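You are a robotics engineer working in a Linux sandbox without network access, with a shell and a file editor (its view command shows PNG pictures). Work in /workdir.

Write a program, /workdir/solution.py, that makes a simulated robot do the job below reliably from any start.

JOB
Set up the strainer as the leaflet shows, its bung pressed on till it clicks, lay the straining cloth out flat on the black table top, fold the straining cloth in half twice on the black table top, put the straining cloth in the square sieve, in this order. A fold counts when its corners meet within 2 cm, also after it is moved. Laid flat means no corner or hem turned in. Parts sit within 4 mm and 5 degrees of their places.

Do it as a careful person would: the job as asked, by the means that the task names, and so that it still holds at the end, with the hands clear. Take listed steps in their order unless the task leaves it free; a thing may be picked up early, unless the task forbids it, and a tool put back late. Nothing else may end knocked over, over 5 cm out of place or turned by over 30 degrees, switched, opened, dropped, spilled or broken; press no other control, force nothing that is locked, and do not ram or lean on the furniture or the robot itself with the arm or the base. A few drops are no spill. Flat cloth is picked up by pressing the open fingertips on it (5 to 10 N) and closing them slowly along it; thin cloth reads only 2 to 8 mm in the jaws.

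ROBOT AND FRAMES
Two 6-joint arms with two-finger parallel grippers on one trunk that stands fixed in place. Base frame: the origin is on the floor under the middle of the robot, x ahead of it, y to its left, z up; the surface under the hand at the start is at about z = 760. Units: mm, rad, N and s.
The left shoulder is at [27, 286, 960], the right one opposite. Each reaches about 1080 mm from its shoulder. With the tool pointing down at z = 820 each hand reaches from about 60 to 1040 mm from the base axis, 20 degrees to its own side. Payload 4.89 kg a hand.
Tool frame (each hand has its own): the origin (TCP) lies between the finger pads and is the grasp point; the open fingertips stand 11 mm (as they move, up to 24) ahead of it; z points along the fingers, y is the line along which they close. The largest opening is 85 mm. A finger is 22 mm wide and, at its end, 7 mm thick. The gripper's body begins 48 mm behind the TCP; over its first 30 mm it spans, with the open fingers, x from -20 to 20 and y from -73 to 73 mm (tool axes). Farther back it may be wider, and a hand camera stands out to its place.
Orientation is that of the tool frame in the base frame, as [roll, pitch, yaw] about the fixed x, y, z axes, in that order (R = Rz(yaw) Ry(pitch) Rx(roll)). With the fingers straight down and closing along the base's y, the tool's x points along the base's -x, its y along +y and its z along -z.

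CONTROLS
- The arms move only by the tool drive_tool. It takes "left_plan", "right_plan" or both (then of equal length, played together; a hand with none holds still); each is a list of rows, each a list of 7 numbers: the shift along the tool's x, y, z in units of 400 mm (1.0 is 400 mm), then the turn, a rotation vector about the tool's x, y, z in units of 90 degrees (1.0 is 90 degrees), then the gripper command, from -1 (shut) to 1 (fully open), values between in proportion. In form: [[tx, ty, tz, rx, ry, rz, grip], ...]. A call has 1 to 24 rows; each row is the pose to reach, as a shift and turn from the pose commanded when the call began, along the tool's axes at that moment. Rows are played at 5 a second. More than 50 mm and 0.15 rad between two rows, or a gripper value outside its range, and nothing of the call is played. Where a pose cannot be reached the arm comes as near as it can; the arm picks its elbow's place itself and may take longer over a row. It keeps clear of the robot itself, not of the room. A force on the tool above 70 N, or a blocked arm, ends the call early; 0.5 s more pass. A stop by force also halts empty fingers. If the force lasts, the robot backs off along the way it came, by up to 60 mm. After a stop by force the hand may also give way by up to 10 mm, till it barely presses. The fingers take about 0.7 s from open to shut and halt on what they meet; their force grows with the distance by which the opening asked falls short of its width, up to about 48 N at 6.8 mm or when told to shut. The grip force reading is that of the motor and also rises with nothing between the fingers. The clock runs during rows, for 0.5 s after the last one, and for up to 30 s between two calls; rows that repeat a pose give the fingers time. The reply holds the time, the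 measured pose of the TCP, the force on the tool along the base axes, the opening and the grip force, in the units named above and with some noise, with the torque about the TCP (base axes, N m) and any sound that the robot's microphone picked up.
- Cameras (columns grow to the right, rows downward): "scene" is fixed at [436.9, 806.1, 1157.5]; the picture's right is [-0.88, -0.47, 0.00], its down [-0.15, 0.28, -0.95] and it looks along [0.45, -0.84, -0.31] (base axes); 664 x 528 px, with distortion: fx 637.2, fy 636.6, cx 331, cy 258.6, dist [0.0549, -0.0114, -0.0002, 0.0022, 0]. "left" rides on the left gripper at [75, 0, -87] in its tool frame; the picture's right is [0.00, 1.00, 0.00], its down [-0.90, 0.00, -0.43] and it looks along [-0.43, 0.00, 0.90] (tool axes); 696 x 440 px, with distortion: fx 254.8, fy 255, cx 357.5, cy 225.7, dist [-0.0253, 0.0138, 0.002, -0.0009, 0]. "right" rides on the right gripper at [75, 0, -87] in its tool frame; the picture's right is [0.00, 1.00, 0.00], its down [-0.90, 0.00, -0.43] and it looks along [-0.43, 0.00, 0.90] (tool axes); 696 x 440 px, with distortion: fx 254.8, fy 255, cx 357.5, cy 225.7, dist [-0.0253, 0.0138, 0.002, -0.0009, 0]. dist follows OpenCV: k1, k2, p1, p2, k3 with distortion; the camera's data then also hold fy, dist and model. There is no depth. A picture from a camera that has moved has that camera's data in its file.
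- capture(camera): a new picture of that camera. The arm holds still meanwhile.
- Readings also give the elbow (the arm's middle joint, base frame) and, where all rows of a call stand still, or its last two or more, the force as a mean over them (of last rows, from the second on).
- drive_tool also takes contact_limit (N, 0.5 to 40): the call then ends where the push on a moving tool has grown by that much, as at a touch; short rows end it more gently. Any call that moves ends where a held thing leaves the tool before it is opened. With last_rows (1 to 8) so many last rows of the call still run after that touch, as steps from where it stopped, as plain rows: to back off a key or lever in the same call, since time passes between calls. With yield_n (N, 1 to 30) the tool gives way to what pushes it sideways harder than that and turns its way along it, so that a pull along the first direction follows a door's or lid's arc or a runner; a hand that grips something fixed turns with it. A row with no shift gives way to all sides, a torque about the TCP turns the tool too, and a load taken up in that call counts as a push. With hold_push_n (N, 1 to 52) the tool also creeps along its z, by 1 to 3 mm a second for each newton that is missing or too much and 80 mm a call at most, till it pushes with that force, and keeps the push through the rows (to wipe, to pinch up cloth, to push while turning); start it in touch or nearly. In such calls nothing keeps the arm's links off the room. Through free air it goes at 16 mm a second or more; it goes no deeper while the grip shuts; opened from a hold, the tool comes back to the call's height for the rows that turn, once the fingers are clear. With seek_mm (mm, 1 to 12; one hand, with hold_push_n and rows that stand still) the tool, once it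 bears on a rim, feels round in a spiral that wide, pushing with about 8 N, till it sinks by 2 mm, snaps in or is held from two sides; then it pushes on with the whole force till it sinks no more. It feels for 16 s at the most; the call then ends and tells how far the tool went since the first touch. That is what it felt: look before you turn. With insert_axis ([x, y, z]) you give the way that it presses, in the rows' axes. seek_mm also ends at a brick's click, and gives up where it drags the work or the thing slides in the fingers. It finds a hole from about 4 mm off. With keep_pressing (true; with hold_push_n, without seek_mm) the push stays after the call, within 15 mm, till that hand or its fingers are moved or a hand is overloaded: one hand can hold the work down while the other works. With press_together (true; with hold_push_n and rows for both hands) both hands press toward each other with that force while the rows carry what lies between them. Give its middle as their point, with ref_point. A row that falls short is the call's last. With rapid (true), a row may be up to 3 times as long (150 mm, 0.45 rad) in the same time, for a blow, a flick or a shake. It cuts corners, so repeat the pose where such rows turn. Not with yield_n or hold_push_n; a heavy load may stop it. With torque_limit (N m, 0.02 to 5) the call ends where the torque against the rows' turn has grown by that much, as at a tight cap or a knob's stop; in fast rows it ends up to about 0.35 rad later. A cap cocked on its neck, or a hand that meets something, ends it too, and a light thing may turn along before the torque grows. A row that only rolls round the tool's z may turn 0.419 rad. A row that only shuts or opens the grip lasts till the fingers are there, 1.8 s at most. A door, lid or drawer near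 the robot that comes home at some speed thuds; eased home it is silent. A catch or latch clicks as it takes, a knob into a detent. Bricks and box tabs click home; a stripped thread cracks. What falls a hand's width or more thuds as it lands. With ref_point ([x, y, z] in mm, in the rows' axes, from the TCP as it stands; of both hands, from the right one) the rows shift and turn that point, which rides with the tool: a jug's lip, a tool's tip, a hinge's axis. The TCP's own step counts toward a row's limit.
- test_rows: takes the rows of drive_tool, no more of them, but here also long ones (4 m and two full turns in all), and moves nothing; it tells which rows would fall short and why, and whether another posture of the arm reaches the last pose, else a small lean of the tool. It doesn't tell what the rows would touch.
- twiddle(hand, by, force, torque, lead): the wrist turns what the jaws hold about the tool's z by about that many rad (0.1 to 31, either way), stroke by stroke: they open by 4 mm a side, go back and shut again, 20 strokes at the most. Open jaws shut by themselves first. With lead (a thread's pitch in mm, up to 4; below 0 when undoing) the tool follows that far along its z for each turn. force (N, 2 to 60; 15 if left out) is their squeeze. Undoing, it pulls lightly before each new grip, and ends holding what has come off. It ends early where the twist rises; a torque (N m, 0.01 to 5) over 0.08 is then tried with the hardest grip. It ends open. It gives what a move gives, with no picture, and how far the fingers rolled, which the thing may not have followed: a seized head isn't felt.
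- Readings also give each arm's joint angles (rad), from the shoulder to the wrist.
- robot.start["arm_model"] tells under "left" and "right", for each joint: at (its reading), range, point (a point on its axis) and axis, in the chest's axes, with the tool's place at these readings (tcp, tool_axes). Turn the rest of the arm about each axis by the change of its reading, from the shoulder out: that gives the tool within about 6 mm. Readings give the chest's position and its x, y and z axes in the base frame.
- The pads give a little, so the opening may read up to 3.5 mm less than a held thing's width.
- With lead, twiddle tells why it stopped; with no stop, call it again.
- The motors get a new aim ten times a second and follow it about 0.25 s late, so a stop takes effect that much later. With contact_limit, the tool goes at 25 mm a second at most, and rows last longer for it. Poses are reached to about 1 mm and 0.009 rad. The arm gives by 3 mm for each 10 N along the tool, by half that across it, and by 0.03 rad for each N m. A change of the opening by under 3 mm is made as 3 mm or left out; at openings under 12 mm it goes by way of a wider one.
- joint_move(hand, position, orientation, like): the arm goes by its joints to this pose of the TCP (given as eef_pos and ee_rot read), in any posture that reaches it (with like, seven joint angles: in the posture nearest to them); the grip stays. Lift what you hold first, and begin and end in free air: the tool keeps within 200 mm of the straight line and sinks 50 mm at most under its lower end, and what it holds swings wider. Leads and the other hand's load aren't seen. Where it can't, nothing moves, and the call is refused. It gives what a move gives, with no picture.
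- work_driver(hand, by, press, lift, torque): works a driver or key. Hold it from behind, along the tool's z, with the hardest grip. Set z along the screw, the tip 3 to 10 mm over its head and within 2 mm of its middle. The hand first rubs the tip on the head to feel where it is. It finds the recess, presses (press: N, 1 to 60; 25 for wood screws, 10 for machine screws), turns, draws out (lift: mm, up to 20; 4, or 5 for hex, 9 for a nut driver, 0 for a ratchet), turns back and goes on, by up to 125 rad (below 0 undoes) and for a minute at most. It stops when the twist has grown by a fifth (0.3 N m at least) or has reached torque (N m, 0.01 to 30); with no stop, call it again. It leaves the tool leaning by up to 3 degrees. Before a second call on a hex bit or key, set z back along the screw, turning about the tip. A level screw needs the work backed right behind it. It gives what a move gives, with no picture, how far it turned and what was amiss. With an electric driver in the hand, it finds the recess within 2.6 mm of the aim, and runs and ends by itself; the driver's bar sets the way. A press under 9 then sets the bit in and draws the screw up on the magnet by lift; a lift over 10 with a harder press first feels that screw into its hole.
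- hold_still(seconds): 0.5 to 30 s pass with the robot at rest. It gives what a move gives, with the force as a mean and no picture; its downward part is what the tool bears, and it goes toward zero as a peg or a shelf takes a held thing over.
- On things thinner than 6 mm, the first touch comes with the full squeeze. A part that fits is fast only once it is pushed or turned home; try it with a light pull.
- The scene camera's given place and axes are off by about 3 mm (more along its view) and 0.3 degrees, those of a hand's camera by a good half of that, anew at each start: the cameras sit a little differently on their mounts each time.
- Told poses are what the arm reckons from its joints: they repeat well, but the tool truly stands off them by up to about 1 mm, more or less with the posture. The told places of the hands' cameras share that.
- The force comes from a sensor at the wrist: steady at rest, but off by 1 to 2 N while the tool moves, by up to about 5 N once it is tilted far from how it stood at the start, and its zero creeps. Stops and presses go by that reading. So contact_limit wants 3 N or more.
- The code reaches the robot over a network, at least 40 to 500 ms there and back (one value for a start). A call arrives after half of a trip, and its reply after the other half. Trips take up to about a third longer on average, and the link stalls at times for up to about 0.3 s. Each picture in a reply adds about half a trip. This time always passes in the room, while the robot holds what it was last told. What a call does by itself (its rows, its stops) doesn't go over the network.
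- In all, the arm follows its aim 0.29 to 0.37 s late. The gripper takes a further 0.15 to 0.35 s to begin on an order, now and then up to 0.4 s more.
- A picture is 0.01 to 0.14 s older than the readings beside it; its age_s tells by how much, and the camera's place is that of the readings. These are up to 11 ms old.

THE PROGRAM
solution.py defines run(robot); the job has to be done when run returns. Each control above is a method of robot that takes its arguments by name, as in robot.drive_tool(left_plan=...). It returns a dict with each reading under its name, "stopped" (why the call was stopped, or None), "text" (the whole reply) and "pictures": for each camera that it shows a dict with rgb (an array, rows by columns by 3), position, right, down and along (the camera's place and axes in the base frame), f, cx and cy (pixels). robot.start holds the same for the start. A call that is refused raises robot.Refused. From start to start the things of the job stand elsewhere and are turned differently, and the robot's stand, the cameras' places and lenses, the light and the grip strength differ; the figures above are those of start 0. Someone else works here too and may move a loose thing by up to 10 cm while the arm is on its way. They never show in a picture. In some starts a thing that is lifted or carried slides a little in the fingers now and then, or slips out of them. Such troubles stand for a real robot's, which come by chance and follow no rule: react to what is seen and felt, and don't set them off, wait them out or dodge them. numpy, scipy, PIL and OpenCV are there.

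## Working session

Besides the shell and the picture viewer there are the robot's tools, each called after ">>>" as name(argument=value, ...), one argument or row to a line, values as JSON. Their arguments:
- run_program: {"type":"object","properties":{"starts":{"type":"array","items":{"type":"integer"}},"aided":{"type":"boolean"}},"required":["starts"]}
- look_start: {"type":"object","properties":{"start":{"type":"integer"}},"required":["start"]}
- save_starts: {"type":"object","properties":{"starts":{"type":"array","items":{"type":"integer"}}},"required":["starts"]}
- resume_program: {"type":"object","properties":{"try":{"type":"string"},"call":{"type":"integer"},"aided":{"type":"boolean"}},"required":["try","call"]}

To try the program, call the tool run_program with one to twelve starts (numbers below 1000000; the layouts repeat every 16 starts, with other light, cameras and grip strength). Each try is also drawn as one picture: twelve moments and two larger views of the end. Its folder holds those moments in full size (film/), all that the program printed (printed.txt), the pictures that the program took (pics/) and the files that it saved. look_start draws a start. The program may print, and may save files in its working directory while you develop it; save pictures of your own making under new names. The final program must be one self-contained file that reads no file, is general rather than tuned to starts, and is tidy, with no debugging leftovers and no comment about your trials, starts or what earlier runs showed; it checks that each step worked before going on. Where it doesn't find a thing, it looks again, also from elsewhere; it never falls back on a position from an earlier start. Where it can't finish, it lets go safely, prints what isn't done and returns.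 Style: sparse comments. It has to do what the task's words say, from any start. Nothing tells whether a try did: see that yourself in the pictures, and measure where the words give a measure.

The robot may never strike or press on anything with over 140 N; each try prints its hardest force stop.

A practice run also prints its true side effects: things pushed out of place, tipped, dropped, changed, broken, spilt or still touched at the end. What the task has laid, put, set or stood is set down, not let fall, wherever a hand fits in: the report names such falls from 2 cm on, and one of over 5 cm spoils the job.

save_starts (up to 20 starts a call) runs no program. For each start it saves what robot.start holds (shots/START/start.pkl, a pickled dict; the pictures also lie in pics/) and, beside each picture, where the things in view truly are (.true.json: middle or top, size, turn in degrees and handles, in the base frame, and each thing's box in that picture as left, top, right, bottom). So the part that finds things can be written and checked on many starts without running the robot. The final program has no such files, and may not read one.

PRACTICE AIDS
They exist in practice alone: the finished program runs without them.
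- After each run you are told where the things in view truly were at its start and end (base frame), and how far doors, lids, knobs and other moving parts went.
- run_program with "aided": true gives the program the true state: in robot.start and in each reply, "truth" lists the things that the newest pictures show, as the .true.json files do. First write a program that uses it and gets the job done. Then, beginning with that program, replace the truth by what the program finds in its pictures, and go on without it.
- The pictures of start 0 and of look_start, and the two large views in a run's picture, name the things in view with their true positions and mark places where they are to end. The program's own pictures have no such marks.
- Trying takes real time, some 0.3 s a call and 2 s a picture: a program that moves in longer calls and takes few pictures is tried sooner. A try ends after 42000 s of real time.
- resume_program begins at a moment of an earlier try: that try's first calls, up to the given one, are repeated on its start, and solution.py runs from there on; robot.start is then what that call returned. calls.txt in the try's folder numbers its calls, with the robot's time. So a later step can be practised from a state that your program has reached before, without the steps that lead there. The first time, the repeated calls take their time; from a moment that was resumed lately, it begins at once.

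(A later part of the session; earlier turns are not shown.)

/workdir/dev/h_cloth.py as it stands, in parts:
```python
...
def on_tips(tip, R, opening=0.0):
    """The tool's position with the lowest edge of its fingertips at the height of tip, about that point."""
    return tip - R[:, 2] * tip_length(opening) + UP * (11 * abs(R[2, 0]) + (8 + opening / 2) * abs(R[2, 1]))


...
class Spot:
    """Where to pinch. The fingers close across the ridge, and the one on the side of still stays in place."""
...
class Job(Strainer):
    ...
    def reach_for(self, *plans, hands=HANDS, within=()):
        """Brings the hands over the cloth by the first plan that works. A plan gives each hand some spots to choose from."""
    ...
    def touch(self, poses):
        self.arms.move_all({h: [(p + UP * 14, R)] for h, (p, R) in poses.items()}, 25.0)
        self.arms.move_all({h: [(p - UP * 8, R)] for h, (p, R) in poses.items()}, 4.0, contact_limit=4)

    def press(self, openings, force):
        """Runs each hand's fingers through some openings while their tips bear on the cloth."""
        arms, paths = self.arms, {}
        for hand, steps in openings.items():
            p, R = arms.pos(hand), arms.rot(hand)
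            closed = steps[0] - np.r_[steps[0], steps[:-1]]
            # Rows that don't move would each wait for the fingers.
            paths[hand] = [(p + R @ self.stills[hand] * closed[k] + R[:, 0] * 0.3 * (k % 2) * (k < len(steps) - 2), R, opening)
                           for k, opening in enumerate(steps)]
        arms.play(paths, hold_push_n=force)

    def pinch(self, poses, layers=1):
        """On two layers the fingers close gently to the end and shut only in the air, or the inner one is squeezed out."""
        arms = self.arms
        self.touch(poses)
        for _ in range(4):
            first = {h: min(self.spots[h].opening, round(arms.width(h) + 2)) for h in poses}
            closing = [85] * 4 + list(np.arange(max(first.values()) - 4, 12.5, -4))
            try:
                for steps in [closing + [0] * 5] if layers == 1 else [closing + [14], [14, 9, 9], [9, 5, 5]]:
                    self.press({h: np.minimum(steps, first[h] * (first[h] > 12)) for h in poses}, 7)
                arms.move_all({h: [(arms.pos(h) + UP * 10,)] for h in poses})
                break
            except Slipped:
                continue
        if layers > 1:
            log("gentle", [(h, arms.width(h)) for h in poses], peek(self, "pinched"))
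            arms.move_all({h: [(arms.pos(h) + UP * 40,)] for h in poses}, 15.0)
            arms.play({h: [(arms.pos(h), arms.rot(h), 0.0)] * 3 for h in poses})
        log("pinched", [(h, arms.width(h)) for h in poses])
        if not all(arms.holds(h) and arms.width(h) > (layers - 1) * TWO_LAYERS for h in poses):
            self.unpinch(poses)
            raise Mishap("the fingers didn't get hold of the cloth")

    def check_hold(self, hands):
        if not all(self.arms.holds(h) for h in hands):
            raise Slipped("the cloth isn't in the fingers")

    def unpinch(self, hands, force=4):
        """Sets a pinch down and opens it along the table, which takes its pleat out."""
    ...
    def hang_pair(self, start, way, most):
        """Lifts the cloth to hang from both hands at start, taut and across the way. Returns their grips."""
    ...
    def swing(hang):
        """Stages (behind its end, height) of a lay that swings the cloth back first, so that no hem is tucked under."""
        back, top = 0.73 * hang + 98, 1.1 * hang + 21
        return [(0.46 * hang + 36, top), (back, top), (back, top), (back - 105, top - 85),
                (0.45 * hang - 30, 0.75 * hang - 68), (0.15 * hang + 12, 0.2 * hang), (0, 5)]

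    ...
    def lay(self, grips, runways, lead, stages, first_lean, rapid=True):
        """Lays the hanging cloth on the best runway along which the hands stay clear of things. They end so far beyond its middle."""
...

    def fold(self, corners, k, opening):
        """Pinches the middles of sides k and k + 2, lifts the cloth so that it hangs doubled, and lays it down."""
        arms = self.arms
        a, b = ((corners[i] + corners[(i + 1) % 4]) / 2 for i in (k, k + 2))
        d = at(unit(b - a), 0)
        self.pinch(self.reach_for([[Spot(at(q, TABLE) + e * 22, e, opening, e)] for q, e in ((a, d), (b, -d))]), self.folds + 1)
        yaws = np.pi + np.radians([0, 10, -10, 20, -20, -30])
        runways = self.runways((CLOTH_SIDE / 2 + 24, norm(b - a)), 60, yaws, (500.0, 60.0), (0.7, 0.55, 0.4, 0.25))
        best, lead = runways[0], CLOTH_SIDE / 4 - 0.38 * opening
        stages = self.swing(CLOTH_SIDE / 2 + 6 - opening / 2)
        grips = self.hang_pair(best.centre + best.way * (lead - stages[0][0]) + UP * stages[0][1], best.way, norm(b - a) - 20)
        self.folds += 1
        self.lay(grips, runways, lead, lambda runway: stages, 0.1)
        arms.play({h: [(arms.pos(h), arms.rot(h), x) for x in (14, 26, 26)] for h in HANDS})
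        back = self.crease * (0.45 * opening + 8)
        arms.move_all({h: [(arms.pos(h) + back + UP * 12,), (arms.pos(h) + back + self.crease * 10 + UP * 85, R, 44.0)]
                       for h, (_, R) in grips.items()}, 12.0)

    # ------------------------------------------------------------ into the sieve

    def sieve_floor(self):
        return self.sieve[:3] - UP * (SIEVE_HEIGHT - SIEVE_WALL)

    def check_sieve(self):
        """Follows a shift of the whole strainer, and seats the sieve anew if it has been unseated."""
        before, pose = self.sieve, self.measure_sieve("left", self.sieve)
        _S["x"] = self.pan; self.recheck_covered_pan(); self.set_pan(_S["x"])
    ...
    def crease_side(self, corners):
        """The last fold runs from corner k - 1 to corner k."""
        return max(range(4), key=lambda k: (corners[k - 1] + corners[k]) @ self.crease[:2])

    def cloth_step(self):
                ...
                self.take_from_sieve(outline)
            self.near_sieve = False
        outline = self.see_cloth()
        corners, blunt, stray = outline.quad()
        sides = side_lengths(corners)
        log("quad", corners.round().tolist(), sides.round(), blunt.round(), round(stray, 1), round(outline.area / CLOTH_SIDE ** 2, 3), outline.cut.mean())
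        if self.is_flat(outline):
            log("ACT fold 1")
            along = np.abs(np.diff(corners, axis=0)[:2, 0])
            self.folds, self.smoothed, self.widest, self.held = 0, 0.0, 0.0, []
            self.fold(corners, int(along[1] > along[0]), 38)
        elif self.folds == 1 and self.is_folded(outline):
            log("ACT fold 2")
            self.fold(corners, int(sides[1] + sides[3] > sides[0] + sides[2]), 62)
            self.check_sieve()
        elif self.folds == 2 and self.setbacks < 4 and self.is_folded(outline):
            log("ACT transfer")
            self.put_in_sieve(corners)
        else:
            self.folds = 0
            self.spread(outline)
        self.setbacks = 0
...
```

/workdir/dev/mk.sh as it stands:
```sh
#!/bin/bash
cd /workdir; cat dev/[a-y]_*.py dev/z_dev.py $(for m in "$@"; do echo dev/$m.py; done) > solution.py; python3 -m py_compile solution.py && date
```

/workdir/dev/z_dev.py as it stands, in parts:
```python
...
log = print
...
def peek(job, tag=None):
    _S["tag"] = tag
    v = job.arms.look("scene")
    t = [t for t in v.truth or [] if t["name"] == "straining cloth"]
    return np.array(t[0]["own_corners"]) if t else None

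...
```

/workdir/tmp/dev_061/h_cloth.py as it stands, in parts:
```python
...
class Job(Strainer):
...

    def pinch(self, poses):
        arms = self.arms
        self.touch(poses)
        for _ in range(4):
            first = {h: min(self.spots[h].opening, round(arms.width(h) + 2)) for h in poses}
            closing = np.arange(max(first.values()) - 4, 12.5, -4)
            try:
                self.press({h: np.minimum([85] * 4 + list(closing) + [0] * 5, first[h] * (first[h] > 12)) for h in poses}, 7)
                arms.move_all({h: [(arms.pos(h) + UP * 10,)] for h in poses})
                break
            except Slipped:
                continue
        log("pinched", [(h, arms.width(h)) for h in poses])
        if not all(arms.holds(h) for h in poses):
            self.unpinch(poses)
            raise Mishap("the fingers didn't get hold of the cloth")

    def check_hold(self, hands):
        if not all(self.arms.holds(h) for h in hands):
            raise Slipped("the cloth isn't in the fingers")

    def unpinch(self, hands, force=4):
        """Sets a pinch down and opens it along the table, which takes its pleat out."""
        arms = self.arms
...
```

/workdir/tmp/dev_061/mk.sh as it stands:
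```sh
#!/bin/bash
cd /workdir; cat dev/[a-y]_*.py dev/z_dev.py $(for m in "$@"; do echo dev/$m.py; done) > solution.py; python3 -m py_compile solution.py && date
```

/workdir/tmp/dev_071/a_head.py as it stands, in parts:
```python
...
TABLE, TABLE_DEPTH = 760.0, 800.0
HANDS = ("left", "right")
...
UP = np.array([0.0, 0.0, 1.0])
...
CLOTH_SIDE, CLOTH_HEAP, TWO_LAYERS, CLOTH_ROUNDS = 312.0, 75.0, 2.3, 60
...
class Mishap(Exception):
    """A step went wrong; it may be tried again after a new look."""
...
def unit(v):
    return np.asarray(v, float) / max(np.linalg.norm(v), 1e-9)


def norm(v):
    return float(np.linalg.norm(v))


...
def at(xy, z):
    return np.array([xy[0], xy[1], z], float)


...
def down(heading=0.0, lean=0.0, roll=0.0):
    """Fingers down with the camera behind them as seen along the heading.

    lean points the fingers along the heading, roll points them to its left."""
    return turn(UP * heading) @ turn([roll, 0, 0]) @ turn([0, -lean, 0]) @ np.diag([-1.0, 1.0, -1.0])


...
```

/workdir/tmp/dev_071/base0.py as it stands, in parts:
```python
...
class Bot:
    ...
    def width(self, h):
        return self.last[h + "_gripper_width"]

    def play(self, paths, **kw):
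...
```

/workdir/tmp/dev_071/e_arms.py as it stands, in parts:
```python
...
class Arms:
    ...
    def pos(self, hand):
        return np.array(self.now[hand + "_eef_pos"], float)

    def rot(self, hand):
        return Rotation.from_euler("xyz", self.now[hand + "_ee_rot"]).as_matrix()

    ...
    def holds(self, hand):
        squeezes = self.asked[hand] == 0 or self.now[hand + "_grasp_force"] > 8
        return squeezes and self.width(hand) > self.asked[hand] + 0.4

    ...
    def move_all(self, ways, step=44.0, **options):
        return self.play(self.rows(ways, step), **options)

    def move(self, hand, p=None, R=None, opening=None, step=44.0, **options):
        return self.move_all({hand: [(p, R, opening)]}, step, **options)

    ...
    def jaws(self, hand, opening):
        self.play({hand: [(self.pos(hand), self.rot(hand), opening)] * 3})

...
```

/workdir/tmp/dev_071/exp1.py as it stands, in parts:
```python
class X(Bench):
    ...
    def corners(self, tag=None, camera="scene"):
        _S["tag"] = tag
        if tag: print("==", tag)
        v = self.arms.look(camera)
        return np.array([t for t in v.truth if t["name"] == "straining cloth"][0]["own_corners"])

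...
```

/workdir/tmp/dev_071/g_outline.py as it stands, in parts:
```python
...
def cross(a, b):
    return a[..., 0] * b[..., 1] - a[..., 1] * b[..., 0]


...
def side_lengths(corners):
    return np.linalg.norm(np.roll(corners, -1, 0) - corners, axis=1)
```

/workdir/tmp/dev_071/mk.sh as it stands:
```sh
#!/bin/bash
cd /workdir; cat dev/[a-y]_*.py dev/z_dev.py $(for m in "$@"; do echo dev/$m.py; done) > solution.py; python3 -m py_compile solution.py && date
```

View /workdir/tmp/a.png

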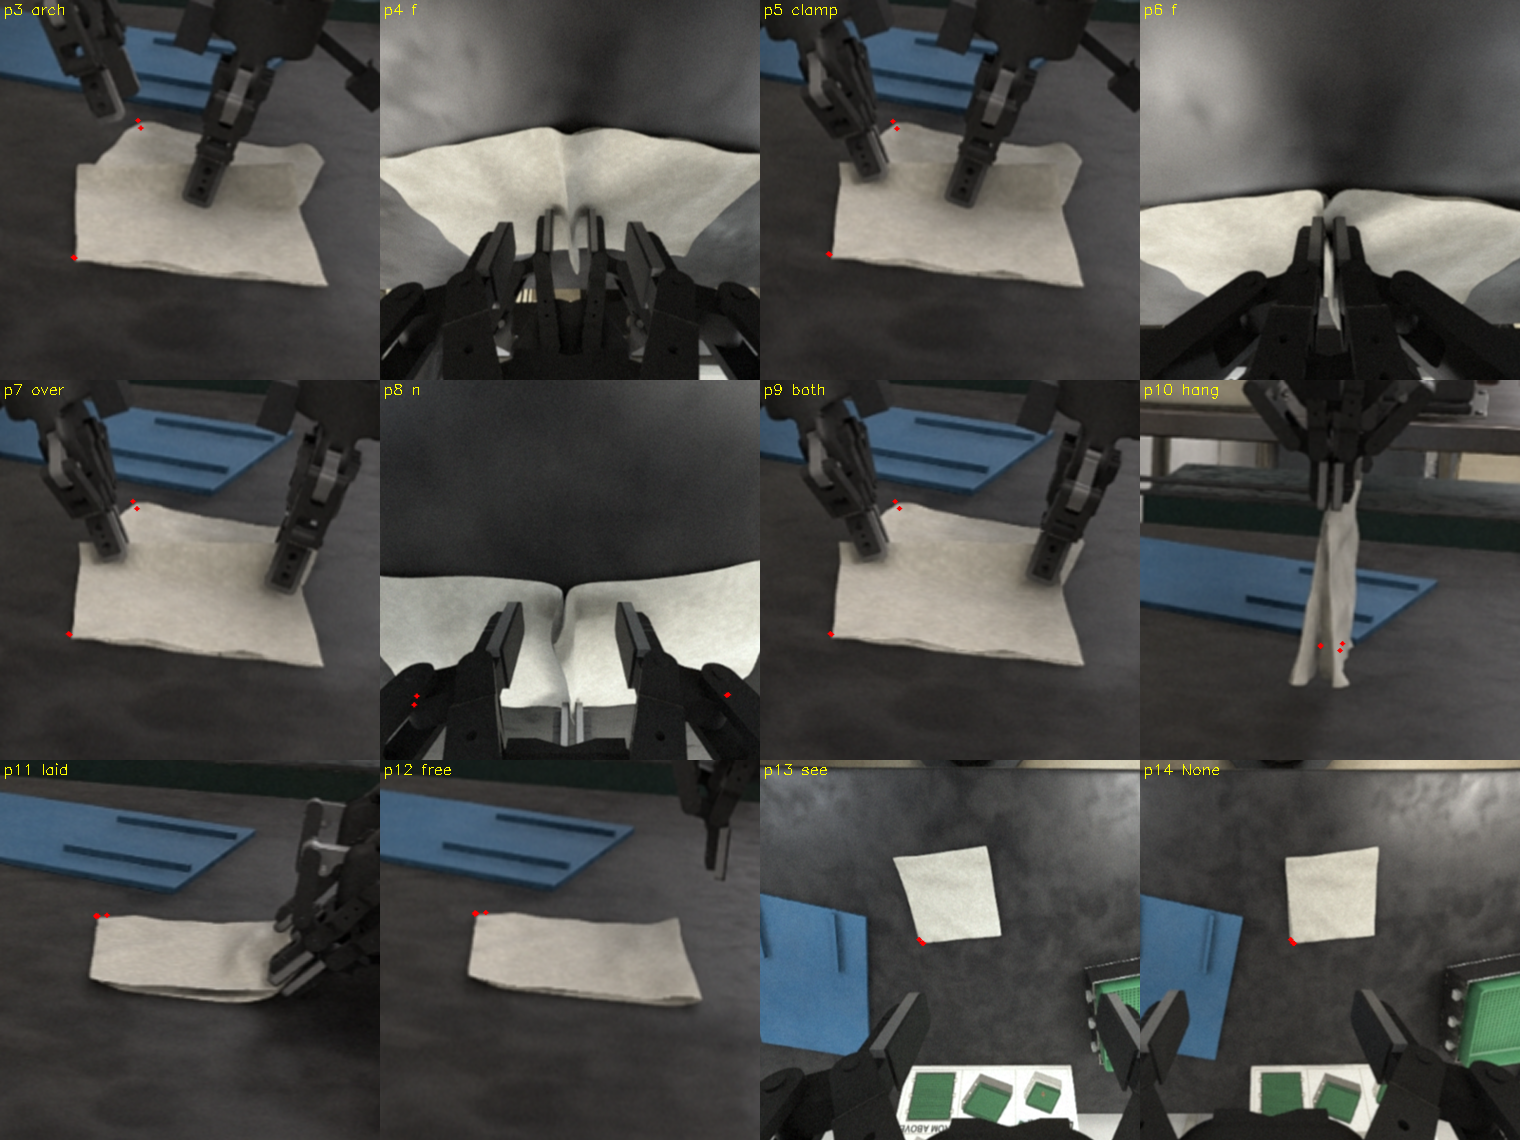

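```bash
cd /workdir
python3 - <<'E'
import re
p='/workdir/dev/h_cloth.py';s=open(p).read()
old=s[s.index("    def pinch(self, poses, layers=1):"):s.index("    def check_hold")]
new='''    def pinch(self, poses):
        arms = self.arms
        self.touch(poses)
        for _ in range(4):
            first = {h: min(self.spots[h].opening, round(arms.width(h) + 2)) for h in poses}
            closing = [85] * 4 + list(np.arange(max(first.values()) - 4, 12.5, -4)) + [0] * 5
            with suppress(Slipped):
                self.press({h: np.minimum(closing, first[h] * (first[h] > 12)) for h in poses}, 7)
                arms.move_all({h: [(arms.pos(h) + UP * 10,)] for h in poses})
                break
        log("pinched", [(h, arms.width(h)) for h in poses])
        if not all(arms.holds(h) for h in poses):
            self.unpinch(poses)
            raise Mishap("the fingers didn't get hold of the cloth")

    def clamp(self, hand):
        """Shuts the fingers without haste."""
        arms = self.arms
        p, R = arms.pos(hand), arms.rot(hand)
        steps = np.r_[np.arange(arms.asked[hand] - 10, 10, -9), 0, 0, 0]
        arms.play({hand: [(p + R[:, 0] * 0.3 * (k % 2), R, opening) for k, opening in enumerate(steps)]})

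'''
s=s.replace(old,new)
s=s.replace('''    def press(self, openings, force):''','''    def press(self, openings, force, **options):''').replace("arms.play(paths, hold_push_n=force)","arms.play(paths, hold_push_n=force, **options)")
old=s[s.index("    def fold(self, corners, k, opening):"):s.index("    # ------------------------------------------------------------ into the sieve")]
new='''    def grip_single(self, a, b):
        d = unit(b - a)
        self.pinch(self.reach_for([[Spot(a + d * 22, d, 38, d)], [Spot(b - d * 22, -d, 38, -d)]]))

    def grip_double(self, a, b):
        """Grips the middles of the first fold, a, and of the hems opposite, b.

        In a pinch the lower layer would slip. So one hand pushes up a ridge and keeps it pinned while the other clamps it."""
        arms, d = self.arms, unit(b - a)
        pin = Spot(b - d * 79, d, 78, d, slant=np.cross(d, UP) * 0.25)
        poses = self.reach_for([[pin], [Spot(b - d * 21, -d, 60, -d, slant=np.cross(UP, d) * 0.45)]])
        first, second = sorted(HANDS, key=lambda h: self.spots[h] is not pin)
        self.touch({first: poses[first]})
        self.press({first: np.r_[78, 78, np.arange(78, 29, -4), 30, 30]}, 7, keep_pressing=True)
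        peek(self, "arch")
        arms.move(second, poses[second][0] + UP * 5, step=12.0)
        self.clamp(second)
        log("pinched", arms.width(second), peek(self, "clamp"))
        if arms.width(second) < TWO_LAYERS:
            arms.jaws(second, 60.0)
            self.press({first: np.r_[30, np.arange(30, 79, 4), 78, 78]}, 5)
            arms.move_all({h: [(arms.pos(h) + UP * 70,)] for h in HANDS}, 15.0)
            raise Mishap("the fingers didn't get hold of both layers")
        end = on_tips(a + d * 22 + UP * 5, arms.rot(first))
        with suppress(Slipped):
            arms.move(first, arms.pos(first) + UP * 4)
        arms.move_all({first: [(arms.pos(first) + UP * 4, None, 50.0), (at(arms.pos(first), end[2] + 40),), (end + UP * 40,), (end,)]}, 12.0)
        self.clamp(first)
        log("pinched", arms.width(first))
        self.check_hold(HANDS)

    def fold(self, corners, k):
        """Takes the cloth by the middles of sides k and k + 2, lifts it so that it hangs doubled, and lays it down."""
        arms = self.arms
        a, b = (at(corners[i - 1] + corners[i], 2 * TABLE) / 2 for i in (k, k - 2))
        (self.grip_double if self.folds else self.grip_single)(a, b)
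        pleat = 25 if self.folds else 19
        yaws = np.pi + np.radians([0, 10, -10, 20, -20, -30])
        runways = self.runways((CLOTH_SIDE / 2 + 24, norm(b - a)), 60, yaws, (500.0, 60.0), (0.7, 0.55, 0.4, 0.25))
        best, lead = runways[0], CLOTH_SIDE / 4 - 0.76 * pleat
        stages = self.swing(CLOTH_SIDE / 2 + 6 - pleat)
        grips = self.hang_pair(best.centre + best.way * (lead - stages[0][0]) + UP * stages[0][1], best.way, norm(b - a) - 20)
        self.folds += 1
        self.lay(grips, runways, lead, lambda runway: stages, 0.1)
        arms.play({h: [(arms.pos(h), arms.rot(h), x) for x in (14, 26, 26)] for h in HANDS})
        back = self.crease * (0.9 * pleat + 10)
        arms.move_all({h: [(arms.pos(h) + back + UP * 12,), (arms.pos(h) + back + self.crease * 10 + UP * 85, R, 44.0)]
                       for h, (_, R) in grips.items()}, 12.0)

'''
s=s.replace(old,new)
s=s.replace('''            along = np.abs(np.diff(corners, axis=0)[:2, 0])
''','''            along = np.abs(np.diff(corners, axis=0)[:2, 0])
''').replace("self.fold(corners, int(along[1] > along[0]), 38)","self.fold(corners, 1 + int(along[1] > along[0]))")
s=s.replace("self.fold(corners, int(sides[1] + sides[3] > sides[0] + sides[2]), 62)","self.fold(corners, self.crease_side(corners))")
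open(p,'w').write(s)
E
grep -n "sides" dev/h_cloth.py | head; cat dev/v1.py dev/v2.py dev/v3.py; grep -h -B1 -A3 "ACT transfer" runs/07[189]_start*/log.txt | grep -v truth | cut -c1-200 | grep -E "pinched|transfer"
```

```text
501:        """Takes the cloth by the middles of sides k and k + 2, lifts it so that it hangs doubled, and lays it down."""
634:        sides = side_lengths(corners)
635:        log("quad", corners.round().tolist(), sides.round(), blunt.round(), round(stray, 1), round(outline.area / CLOTH_SIDE ** 2, 3), outline.cut.mean())
FOLDS = 1; CLOTH_ROUNDS = 3
def _no(job, outline): raise RuntimeError('would spread')
Job.spread = _no
VAR = 2
VAR = 3
[575 1251s p127] ACT transfer
[395 880s p90] ACT transfer
[402 897s p90] pinched 2.0
[32 858s p8] ACT transfer
[39 875s p8] pinched 1.9
[385 836s p86] ACT transfer
[392 854s p86] pinched 0.0
[400 866s p88] ACT transfer
[407 884s p88] pinched 1.3
[306 621s p76] ACT transfer
[313 647s p76] pinched 1.6
[327 670s p78] ACT transfer
[334 696s p78] pinched 1.6
[588 1344s p120] ACT transfer
[595 1364s p120] pinched 2.0
```

```bash
cd /workdir; grep -h -A14 "ACT transfer" runs/07[0189]_start*/log.txt | grep -E "pinched|in sieve|truth" | cut -c1-190 | head -70
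```

```text
[34 863s p7] pinched 1.9
[35 863s p8]    truth [[587, -24, 761], [586, -19, 761], [575, -29, 762], [586, -23, 762]] 782.0 0.25 [ 5 14 12  1]
[37 868s p9]    truth [[541, -22, 801], [522, -12, 801], [513, -15, 805], [541, -22, 804]] 959.0 0.07 [21 10 28  3]
[46 894s p10]    truth [[819, 382, 815], [818, 384, 815], [811, 377, 816], [818, 382, 817]] 830.0 0.26 [2 9 8 2]
[46 894s p10] in sieve [160.54 160.39] 1.0176444804172184 0.0 (array([2.65, 4.81, 3.48, 2.6 ]), 3.923671285767359)
[47 894s p11]    truth [[819, 382, 815], [818, 384, 815], [811, 377, 816], [818, 382, 817]] 830.0 0.26 [2 9 8 2]
[582 1268s p127] pinched 2.0
[583 1268s p128]    truth [[568, 150, 765], [573, 149, 765], [568, 150, 766], [564, 145, 761]] 802.0 0.25 [5 5 8 7]
[585 1273s p129]    truth [[539, 133, 799], [556, 127, 795], [557, 132, 801], [522, 128, 803]] 961.0 0.07 [18  7 35 18]
[402 897s p90] pinched 2.0
[403 897s p91]    truth [[576, 146, 762], [585, 131, 763], [589, 144, 764], [573, 146, 764]] 784.0 0.26 [17 13 16  3]
[405 902s p92]    truth [[513, 143, 809], [531, 131, 804], [544, 143, 797], [545, 144, 806]] 962.0 0.07 [22 19  9 32]
[413 926s p93]    truth [[622, 514, 816], [634, 501, 816], [635, 514, 817], [629, 513, 818]] 832.0 0.26 [17 13  6  7]
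[413 926s p93] in sieve [165. 159. 162. 157.] 1.0400419683631847 0.0 (array([2.64, 0.57, 2.5 , 2.92]), 5.226946029538571)
[414 926s p94]    truth [[622, 514, 816], [634, 501, 816], [635, 514, 817], [629, 513, 818]] 832.0 0.26 [17 13  6  7]
[39 875s p8] pinched 1.9
[40 875s p9]    truth [[582, -25, 761], [590, -12, 763], [570, -28, 761], [577, -26, 762]] 784.0 0.25 [15 25  7  5]
[42 880s p10]    truth [[537, -13, 796], [527, -3, 795], [511, -8, 803], [538, -15, 802]] 960.0 0.07 [14 18 27  6]
[51 906s p11]    truth [[821, 396, 814], [822, 402, 815], [812, 394, 814], [818, 395, 816]] 830.0 0.26 [ 6 12  6  3]
[51 906s p11] in sieve [159. 157. 160. 157.] 1.0178983570450693 0.0 (array([2.23, 5.31, 2.1 , 1.76]), 4.4058986916522285)
[52 906s p12]    truth [[821, 396, 814], [822, 402, 815], [812, 394, 814], [818, 395, 816]] 830.0 0.26 [ 6 12  6  3]
[392 854s p86] pinched 0.0
[399 866s p87]    truth [[583, -16, 764], [589, -16, 761], [572, -39, 761], [585, -15, 770]] 778.0 0.27 [ 6 28 28  6]
[400 866s p88]    truth [[583, -16, 764], [589, -16, 761], [572, -39, 761], [585, -15, 770]] 778.0 0.27 [ 6 28 28  6]
[407 884s p88] pinched 1.3
[408 884s p89]    truth [[596, -16, 764], [601, -15, 761], [584, -39, 761], [598, -15, 770]] 782.0 0.26 [ 5 29 29  6]
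[410 889s p90]    truth [[537, -17, 799], [536, -16, 797], [507, -13, 813], [545, -28, 806]] 960.0 0.09 [ 2 33 41 15]
[419 916s p91]    truth [[732, 342, 817], [738, 351, 813], [711, 344, 831], [729, 342, 827]] 842.0 0.26 [11 33 18 10]
[419 916s p91] in sieve [156. 163. 166. 155.] 1.0653691826861102 0.006309148264984227 (array([2.77, 2.64, 4.17, 3.75]), 8.935674467001274)
[420 916s p92]    truth [[732, 342, 817], [738, 351, 813], [711, 344, 831], [729, 342, 827]] 842.0 0.26 [11 33 18 10]
[313 647s p76] pinched 1.6
[314 647s p77]    truth [[580, 140, 761], [568, 139, 762], [537, 139, 761], [587, 119, 761]] 786.0 0.24 [12 31 53 22]
[316 652s p78]    truth [[591, 75, 761], [550, 128, 819], [516, 158, 828], [586, 57, 761]] 968.0 0.12 [ 88  46 139  18]
[324 675s p79]    truth [[718, 357, 835], [616, 478, 816], [604, 520, 814], [701, 348, 802]] 859.0 0.3 [159  43 197  38]
[324 675s p79] in sieve [138. 215. 146. 147.] 1.125665086981869 0.1513353115727003 (array([1.14, 1.82, 4.09, 2.08]), 30.848198880606045)
[330 692s p79] pinched [('left', 2.9)]
[341 725s p80]    truth [[436, 115, 786], [369, 209, 769], [483, 180, 761], [524, 148, 761]] 801.0 0.31 [116 117  52  97]
[342 725s p81]    truth [[436, 115, 786], [369, 209, 769], [483, 180, 761], [524, 148, 761]] 801.0 0.31 [116 117  52  97]
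[334 696s p78] pinched 1.6
[335 696s p79]    truth [[574, -20, 765], [580, -22, 761], [575, -22, 761], [571, -19, 761]] 786.0 0.25 [7 5 5 5]
[337 700s p80]    truth [[576, -7, 814], [586, 20, 761], [575, 27, 761], [524, -5, 784]] 960.0 0.12 [60 13 64 60]
[345 723s p81]    truth [[762, 304, 822], [827, 372, 836], [853, 346, 798], [781, 309, 830]] 861.0 0.29 [95 52 87 21]
[345 723s p81] in sieve [196. 182. 167. 100.] 1.162959043777516 0.1927710843373494 (array([3.45, 3.46, 0.98, 2.44]), 26.603407024437825)
[351 742s p81] pinched [('left', 5.6)]
[362 777s p82]    truth [[386, 276, 769], [482, 46, 761], [496, 136, 761], [389, 261, 761]] 805.0 0.23 [249  91 164  17]
[363 777s p83]    truth [[386, 276, 769], [482, 46, 761], [496, 136, 761], [389, 261, 761]] 805.0 0.23 [249  91 164  17]
[595 1364s p120] pinched 2.0
[596 1364s p121]    truth [[578, -22, 763], [587, -12, 764], [580, -22, 761], [573, -23, 761]] 785.0 0.24 [13 12  7  5]
[598 1369s p122]    truth [[565, -9, 814], [580, 5, 798], [524, -1, 796], [515, 13, 789]] 962.0 0.09 [26 56 18 60]
[606 1392s p123]    truth [[769, 297, 817], [792, 323, 827], [777, 286, 817], [787, 296, 813]] 841.0 0.26 [36 41 14 18]
[606 1392s p123] in sieve [151. 178. 148. 158.] 1.0415747791890193 0.0 (array([5.17, 4.31, 7.34, 2.61]), 11.987966141380404)
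[612 1405s p123] pinched [('left', 2.8)]
[623 1438s p124]    truth [[366, 268, 761], [361, 227, 766], [385, 243, 761], [432, 216, 761]] 798.0 0.21 [41 29 54 84]
[624 1438s p125]    truth [[366, 268, 761], [361, 227, 766], [385, 243, 761], [432, 216, 761]] 798.0 0.21 [41 29 54 84]
```

```bash
cd /workdir; python3 - <<'E'
p='/workdir/dev/h_cloth.py';s=open(p).read()
s=s.replace("at(corners[i - 1] + corners[i], 2 * TABLE) / 2 for i in (k, k - 2)","at((corners[i - 1] + corners[i]) / 2, TABLE) for i in (k, k - 2)")
s=s.replace("Takes the cloth by the middles of sides k and k + 2, lifts it so that it hangs doubled, and lays it down.","Takes the cloth by the middles of the side that ends at corner k and the one opposite, and lays it down doubled.")
s=s.replace("        sides = side_lengths(corners)\n        log(\"quad\", corners.round().tolist(), sides.round(),","        log(\"quad\", corners.round().tolist(), side_lengths(corners).round(),")
open(p,'w').write(s)
E
dev/mk.sh stdata m9 v1
```

```text
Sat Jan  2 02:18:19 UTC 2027
```

>>> resume_program(
  try="068_start44",
  call=358,
  aided=true,
)

```text
start 44: the program ran to its end; ended at 875 s after 35 calls; force stops 0; side effects: none; picture: runs/083_start44/film.png
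truly, at the start (base frame, mm): straining pan middle [727.0, 451.0, 790.0], turned 103.0 degrees; support bar middle [528.0, -228.0, 781.0], turned -103.0 degrees; support bar middle [572.0, -239.0, 781.0], turned -103.0 degrees; support bar middle [617.0, -250.0, 781.0], turned -103.0 degrees; square sieve middle [807.0, -313.0, 786.0], turned 33.0 degrees; drain bung middle [527.0, 192.0, 772.0], turned -175.0 degrees; straining cloth middle [718.0, 46.0, 780.0], its own corners [[692.0, 30.0, 761.0], [756.0, -39.0, 761.0], [773.0, 38.0, 816.0], [611.0, 144.0, 761.0]], 23% lying open; black table top top [725.0, 100.0, 760.0], turned 0.0 degrees; square sieve top [807.0, -313.0, 772.0], turned 33.0 degrees; sieve board middle [691.0, -268.0, 768.0], turned -103.0 degrees
truly, at the end (base frame, mm): straining pan middle [727.0, 451.0, 790.0], turned 103.0 degrees; support bar middle [660.0, 437.0, 803.0], turned -77.0 degrees; support bar middle [728.0, 451.0, 803.0], turned -77.0 degrees; support bar middle [796.0, 467.0, 803.0], turned -78.0 degrees; square sieve middle [728.0, 451.0, 827.0], turned 12.0 degrees; straining cloth middle [494.0, 49.0, 765.0], its own corners [[575.0, -21.0, 761.0], [575.0, -18.0, 761.0], [542.0, -35.0, 762.0], [565.0, -22.0, 762.0]], 26% lying open; black table top top [725.0, 100.0, 760.0], turned 0.0 degrees; square sieve top [728.0, 451.0, 813.0], turned 102.0 degrees
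RuntimeError: would spread
```

```bash
cd /workdir; dev/pics 3 220 4; grep truth runs/083_start44/log.txt | cut -c1-170
```

```text
083_start44
[0 0s p0] ASSEMBLED
[3 784s p2] quad [[446.0, -51.0], [608.0, -52.0], [605.0, 265.0], [447.0, 266.0]] [162. 317. 158. 318.] [8. 4. 4. 3.] 7.0 0.516 0.0
[3 784s p2] ACT fold 2
[4 784s p2] plan [0] [('left', array([527., 107.]), 0.0), ('right', array([585., 106.]), 0.0)]
[13 815s p4] pinched 2.4 [[600. 237. 761.]
 [591. -32. 761.]
 [611. -17. 761.]
 [601. 232. 761.]]
[16 834s p4] pinched 2.4
[18 842s p4] span 108.21317720446977
[19 842s p5] lay [442.  61.] [-1.  0.] 1 0 0.7
[30 865s p7] sieve [726.11 451.04 844.24  -1.36  -0.    -0.01] 1.0
[32 870s p8] covered [725.64 451.19  -1.36] [-0.48  0.4   0.  ] 0.96875
[35 874s p10] quad [[409.0, -26.0], [576.0, -19.0], [575.0, 134.0], [409.0, 128.0]] [167. 153. 166. 154.] [6. 2. 4. 4.] 15.0 0.263 0.0
[35 874s p10] Traceback (most recent call last):
  File "solution.py", line 2538, in run
    main(Spy(robot))
    ~~~~^^^^^^^^^^^^
  File "solution.py", line 2562, in main
    job.do_cloth(); print("DONE")
    ~~~~~~~~~~~~^^
  File "solution.py", line 2532, in _do_cloth2
    _do_cloth(job); print("FINISHED", peek(job))
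    ~~~~~~~~~^^^^^
  File "solution.py", line 2447, in do_cloth
    self.persist("the cloth", self.cloth_step, CLOTH_ROUNDS)
    ~~~~~~~~~~~~^^^^^^^^^^^^^^^^^^^^^^^^^^^^^^^^^^^^^^^^^^^^
  File "solution.py", line 1123, in persist
    if step():
       ~~~~^^
  File "solution.py", line 2440, in cloth_step
    self.spread(outline)
    ~~~~~~~~~~~^^^^^^^^^
  File "solution.py", line 2564, in _no
    def _no(job, outline): raise RuntimeError('would spread')
                           ^^^^^^^^^^^^^^^^^^^^^^^^^^^^^^^^^^
RuntimeError: would spread

[2 784s p1]    truth [[605, 261, 761], [597, -52, 761], [602, -53, 767], [604, 261, 762]] 772.0 0.49 [313   7 314   1]
[3 784s p2]    truth [[605, 261, 761], [597, -52, 761], [602, -53, 767], [604, 261, 762]] 772.0 0.49 [313   7 314   1]
[10 803s p3]    truth [[584, 250, 761], [580, -40, 761], [584, -41, 767], [583, 251, 761]] 803.0 0.44 [290   7 292   1]
[13 815s p4]    truth [[600, 237, 761], [591, -32, 761], [611, -17, 761], [601, 232, 761]] 805.0 0.42 [269  25 249   5]
[19 842s p5]    truth [[552, -16, 797], [533, -12, 797], [535, -27, 815], [549, -22, 809]] 963.0 0.07 [19 23 16 13]
[28 862s p6]    truth [[575, -21, 761], [575, -18, 761], [542, -35, 762], [565, -22, 762]] 780.0 0.26 [ 3 37 26 10]
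[30 865s p7]    truth [[575, -21, 761], [575, -18, 761], [542, -35, 762], [565, -22, 762]] 780.0 0.26 [ 3 37 26 10]
[32 870s p8]    truth [[575, -21, 761], [575, -18, 761], [542, -35, 762], [565, -22, 762]] 780.0 0.26 [ 3 37 26 10]
[34 874s p9]    truth [[575, -21, 761], [575, -18, 761], [542, -35, 762], [565, -22, 762]] 780.0 0.26 [ 3 37 26 10]
[35 874s p10]    truth [[575, -21, 761], [575, -18, 761], [542, -35, 762], [565, -22, 762]] 780.0 0.26 [ 3 37 26 10]
```

View /workdir/tmp/a.png

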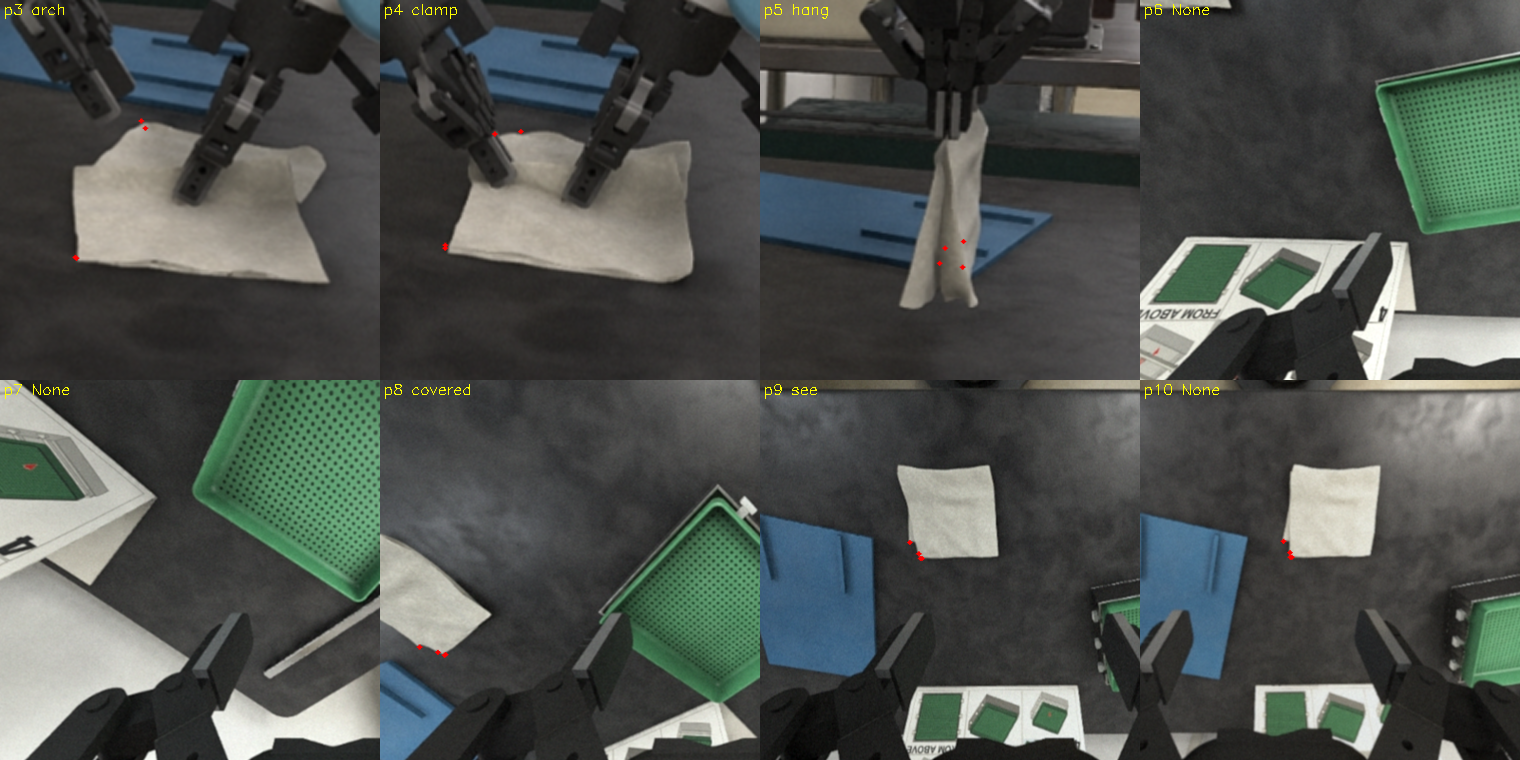

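```bash
cd /workdir; tail -40 runs/083_start44/calls.txt | cut -c1-250 | head -22; tail -40 runs/082_start44/calls.txt | cut -c1-250 | sed -n 8,28p
```

```text
354 771.9 s drive_tool
355 773.5 s drive_tool
356 775.6 s drive_tool
357 778.5 s drive_tool
358 782.4 s drive_tool
359 784.1 s drive_tool
360 784.4 s capture
361 784.9 s capture
362 786.3 s test_rows
363 792.0 s drive_tool
364 793.5 s drive_tool
365 794.8 s drive_tool
366 796.7 s drive_tool
367 803.4 s drive_tool
368 803.6 s capture
369 805.6 s drive_tool
370 815.0 s drive_tool
371 815.3 s capture
372 816.6 s drive_tool
373 820.5 s drive_tool
374 834.0 s drive_tool
375 840.8 s drive_tool
360 784.4 s capture
361 784.9 s capture
362 791.2 s drive_tool
363 792.7 s drive_tool
364 793.9 s drive_tool
365 795.9 s drive_tool
366 800.6 s drive_tool
367 800.8 s capture
368 801.3 s capture
369 803.3 s drive_tool
370 811.5 s drive_tool
371 811.9 s capture
372 812.2 s capture
373 813.5 s drive_tool
374 817.1 s drive_tool
375 817.6 s capture
376 818.0 s capture
377 821.6 s drive_tool
378 822.0 s capture
379 828.7 s drive_tool
380 830.4 s drive_tool
```

```bash
cd /workdir; python3 - <<'E'
p='/workdir/dev/h_cloth.py';s=open(p).read()
s=s.replace("pin = Spot(b - d * 79, d, 78, d,","pin = Spot(b - d * 79, d, 80, d,")
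s=s.replace("np.r_[78, 78, np.arange(78, 29, -4), 30, 30]","np.r_[80, 80, np.linspace(80, 26, 13), 26, 26]")
s=s.replace("np.r_[30, np.arange(30, 79, 4), 78, 78]","np.r_[26, np.linspace(26, 80, 13), 80, 80]")
s=s.replace("arms.move(second, poses[second][0] + UP * 5, step=12.0)","arms.move(second, on_tips(b - d * 21 + UP * 5, poses[second][1]), poses[second][1], step=12.0)")
s=s.replace("""        steps = np.r_[np.arange(arms.asked[hand] - 10, 10, -9), 0, 0, 0]
        arms.play({hand: [(p + R[:, 0] * 0.3 * (k % 2), R, opening) for k, opening in enumerate(steps)]})
""","""        arms.play({hand: [(p, R, opening) for opening in (36, 24, 13, 0, 0)]})
""")
open(p,'w').write(s)
E
dev/mk.sh stdata m9 v1
```

```text
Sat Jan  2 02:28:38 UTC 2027
```

>>> resume_program(
  try="068_start44",
  call=358,
  aided=true,
)

```text
start 44: the program ran to its end; ended at 929 s after 55 calls; force stops 0; side effects: none; picture: runs/084_start44/film.png
truly, at the start (base frame, mm): straining pan middle [727.0, 451.0, 790.0], turned 103.0 degrees; support bar middle [528.0, -228.0, 781.0], turned -103.0 degrees; support bar middle [572.0, -239.0, 781.0], turned -103.0 degrees; support bar middle [617.0, -250.0, 781.0], turned -103.0 degrees; square sieve middle [807.0, -313.0, 786.0], turned 33.0 degrees; drain bung middle [527.0, 192.0, 772.0], turned -175.0 degrees; straining cloth middle [718.0, 46.0, 780.0], its own corners [[692.0, 30.0, 761.0], [756.0, -39.0, 761.0], [773.0, 38.0, 816.0], [611.0, 144.0, 761.0]], 23% lying open; black table top top [725.0, 100.0, 760.0], turned 0.0 degrees; square sieve top [807.0, -313.0, 772.0], turned 33.0 degrees; sieve board middle [691.0, -268.0, 768.0], turned -103.0 degrees
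truly, at the end (base frame, mm): straining pan middle [727.0, 451.0, 790.0], turned 103.0 degrees; support bar middle [660.0, 437.0, 803.0], turned -77.0 degrees; support bar middle [728.0, 451.0, 803.0], turned -77.0 degrees; support bar middle [796.0, 467.0, 803.0], turned -78.0 degrees; square sieve middle [728.0, 451.0, 827.0], turned 12.0 degrees; straining cloth middle [735.0, 443.0, 818.0], its own corners [[818.0, 384.0, 814.0], [816.0, 388.0, 814.0], [787.0, 429.0, 813.0], [816.0, 385.0, 816.0]], 25% lying open; black table top top [725.0, 100.0, 760.0], turned 0.0 degrees; square sieve top [728.0, 451.0, 813.0], turned 102.0 degrees; aluminium guide bar middle [750.0, 630.0, 769.0], turned -2.0 degrees; sieve board middle [691.0, -268.0, 768.0], turned -103.0 degrees
```

```bash
cd /workdir; dev/pics 3 220 4 | head -40; grep truth runs/084_start44/log.txt | cut -c1-170
```

```text
084_start44
[0 0s p0] ASSEMBLED
[3 784s p2] quad [[446.0, -51.0], [608.0, -52.0], [605.0, 265.0], [447.0, 266.0]] [162. 317. 158. 318.] [8. 4. 3. 3.] 7.0 0.516 0.0
[3 784s p2] ACT fold 2
[4 784s p2] plan [0] [('left', array([527., 107.]), 0.0), ('right', array([585., 106.]), 0.0)]
[13 821s p4] pinched 4.8 [[605. 231. 761.]
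 [605. -18. 761.]
 [609. -20. 767.]
 [604. 232. 761.]]
[16 839s p4] pinched 4.3
[18 848s p4] span 115.8859754750045
[19 848s p5] lay [442.  61.] [-1.  0.] 1 0 0.7
[30 871s p7] sieve [726.52 450.78 843.36  -1.36   0.     0.  ] 1.0
[32 876s p8] covered [725.47 451.13  -1.36] [-0.65  0.34  0.  ] 0.96875
[35 880s p10] quad [[414.0, -25.0], [573.0, -35.0], [573.0, 135.0], [414.0, 131.0]] [160. 170. 160. 156.] [2. 9. 4. 2.] 6.6 0.266 0.0
[35 880s p10] ACT transfer
[37 884s p10] plan [0] [('left', array([408.,  53.]), 0.0)]
[42 897s p10] pinched 1.7
[54 928s p13] in sieve [156. 151. 162. 159.] 1.0112778325224288 0.0 (array([1.96, 5.55, 2.99, 2.31]), 5.39328582298414)
[55 928s p14] FINISHED [[818. 384. 814.]
 [816. 388. 814.]
 [787. 429. 813.]
 [816. 385. 816.]]
[55 928s p14] DONE
[2 784s p1]    truth [[605, 261, 761], [597, -52, 761], [602, -53, 767], [604, 261, 762]] 772.0 0.49 [313   7 314   1]
[3 784s p2]    truth [[605, 261, 761], [597, -52, 761], [602, -53, 767], [604, 261, 762]] 772.0 0.49 [313   7 314   1]
[10 807s p3]    truth [[593, 241, 761], [579, -38, 761], [583, -40, 767], [592, 242, 761]] 792.0 0.43 [279   7 282   1]
[13 821s p4]    truth [[605, 231, 761], [605, -18, 761], [609, -20, 767], [604, 232, 761]] 791.0 0.41 [249   7 252   1]
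[19 848s p5]    truth [[547, -19, 803], [532, -19, 802], [531, -25, 805], [548, -19, 805]] 961.0 0.06 [15  6 18  2]
[28 868s p6]    truth [[570, -25, 764], [572, -26, 763], [562, -33, 763], [572, -20, 764]] 773.0 0.25 [ 2 12 16  5]
[30 871s p7]    truth [[570, -25, 764], [572, -26, 763], [562, -33, 763], [572, -20, 764]] 773.0 0.25 [ 2 12 16  5]
[32 876s p8]    truth [[570, -25, 764], [572, -26, 763], [562, -33, 763], [572, -20, 764]] 773.0 0.25 [ 2 12 16  5]
[34 880s p9]    truth [[570, -25, 764], [572, -26, 763], [562, -33, 763], [572, -20, 764]] 773.0 0.25 [ 2 12 16  5]
[35 880s p10]    truth [[570, -25, 764], [572, -26, 763], [562, -33, 763], [572, -20, 764]] 773.0 0.25 [ 2 12 16  5]
[43 897s p11]    truth [[577, -27, 763], [579, -29, 762], [569, -35, 763], [579, -23, 764]] 779.0 0.25 [ 3 11 15  4]
[45 902s p12]    truth [[514, -6, 797], [510, 6, 798], [497, 13, 799], [517, -5, 801]] 958.0 0.08 [12 14 26  5]
[54 928s p13]    truth [[818, 384, 814], [816, 388, 814], [787, 429, 813], [816, 385, 816]] 834.0 0.25 [ 4 50 52  3]
[55 928s p14]    truth [[818, 384, 814], [816, 388, 814], [787, 429, 813], [816, 385, 816]] 834.0 0.25 [ 4 50 52  3]
```

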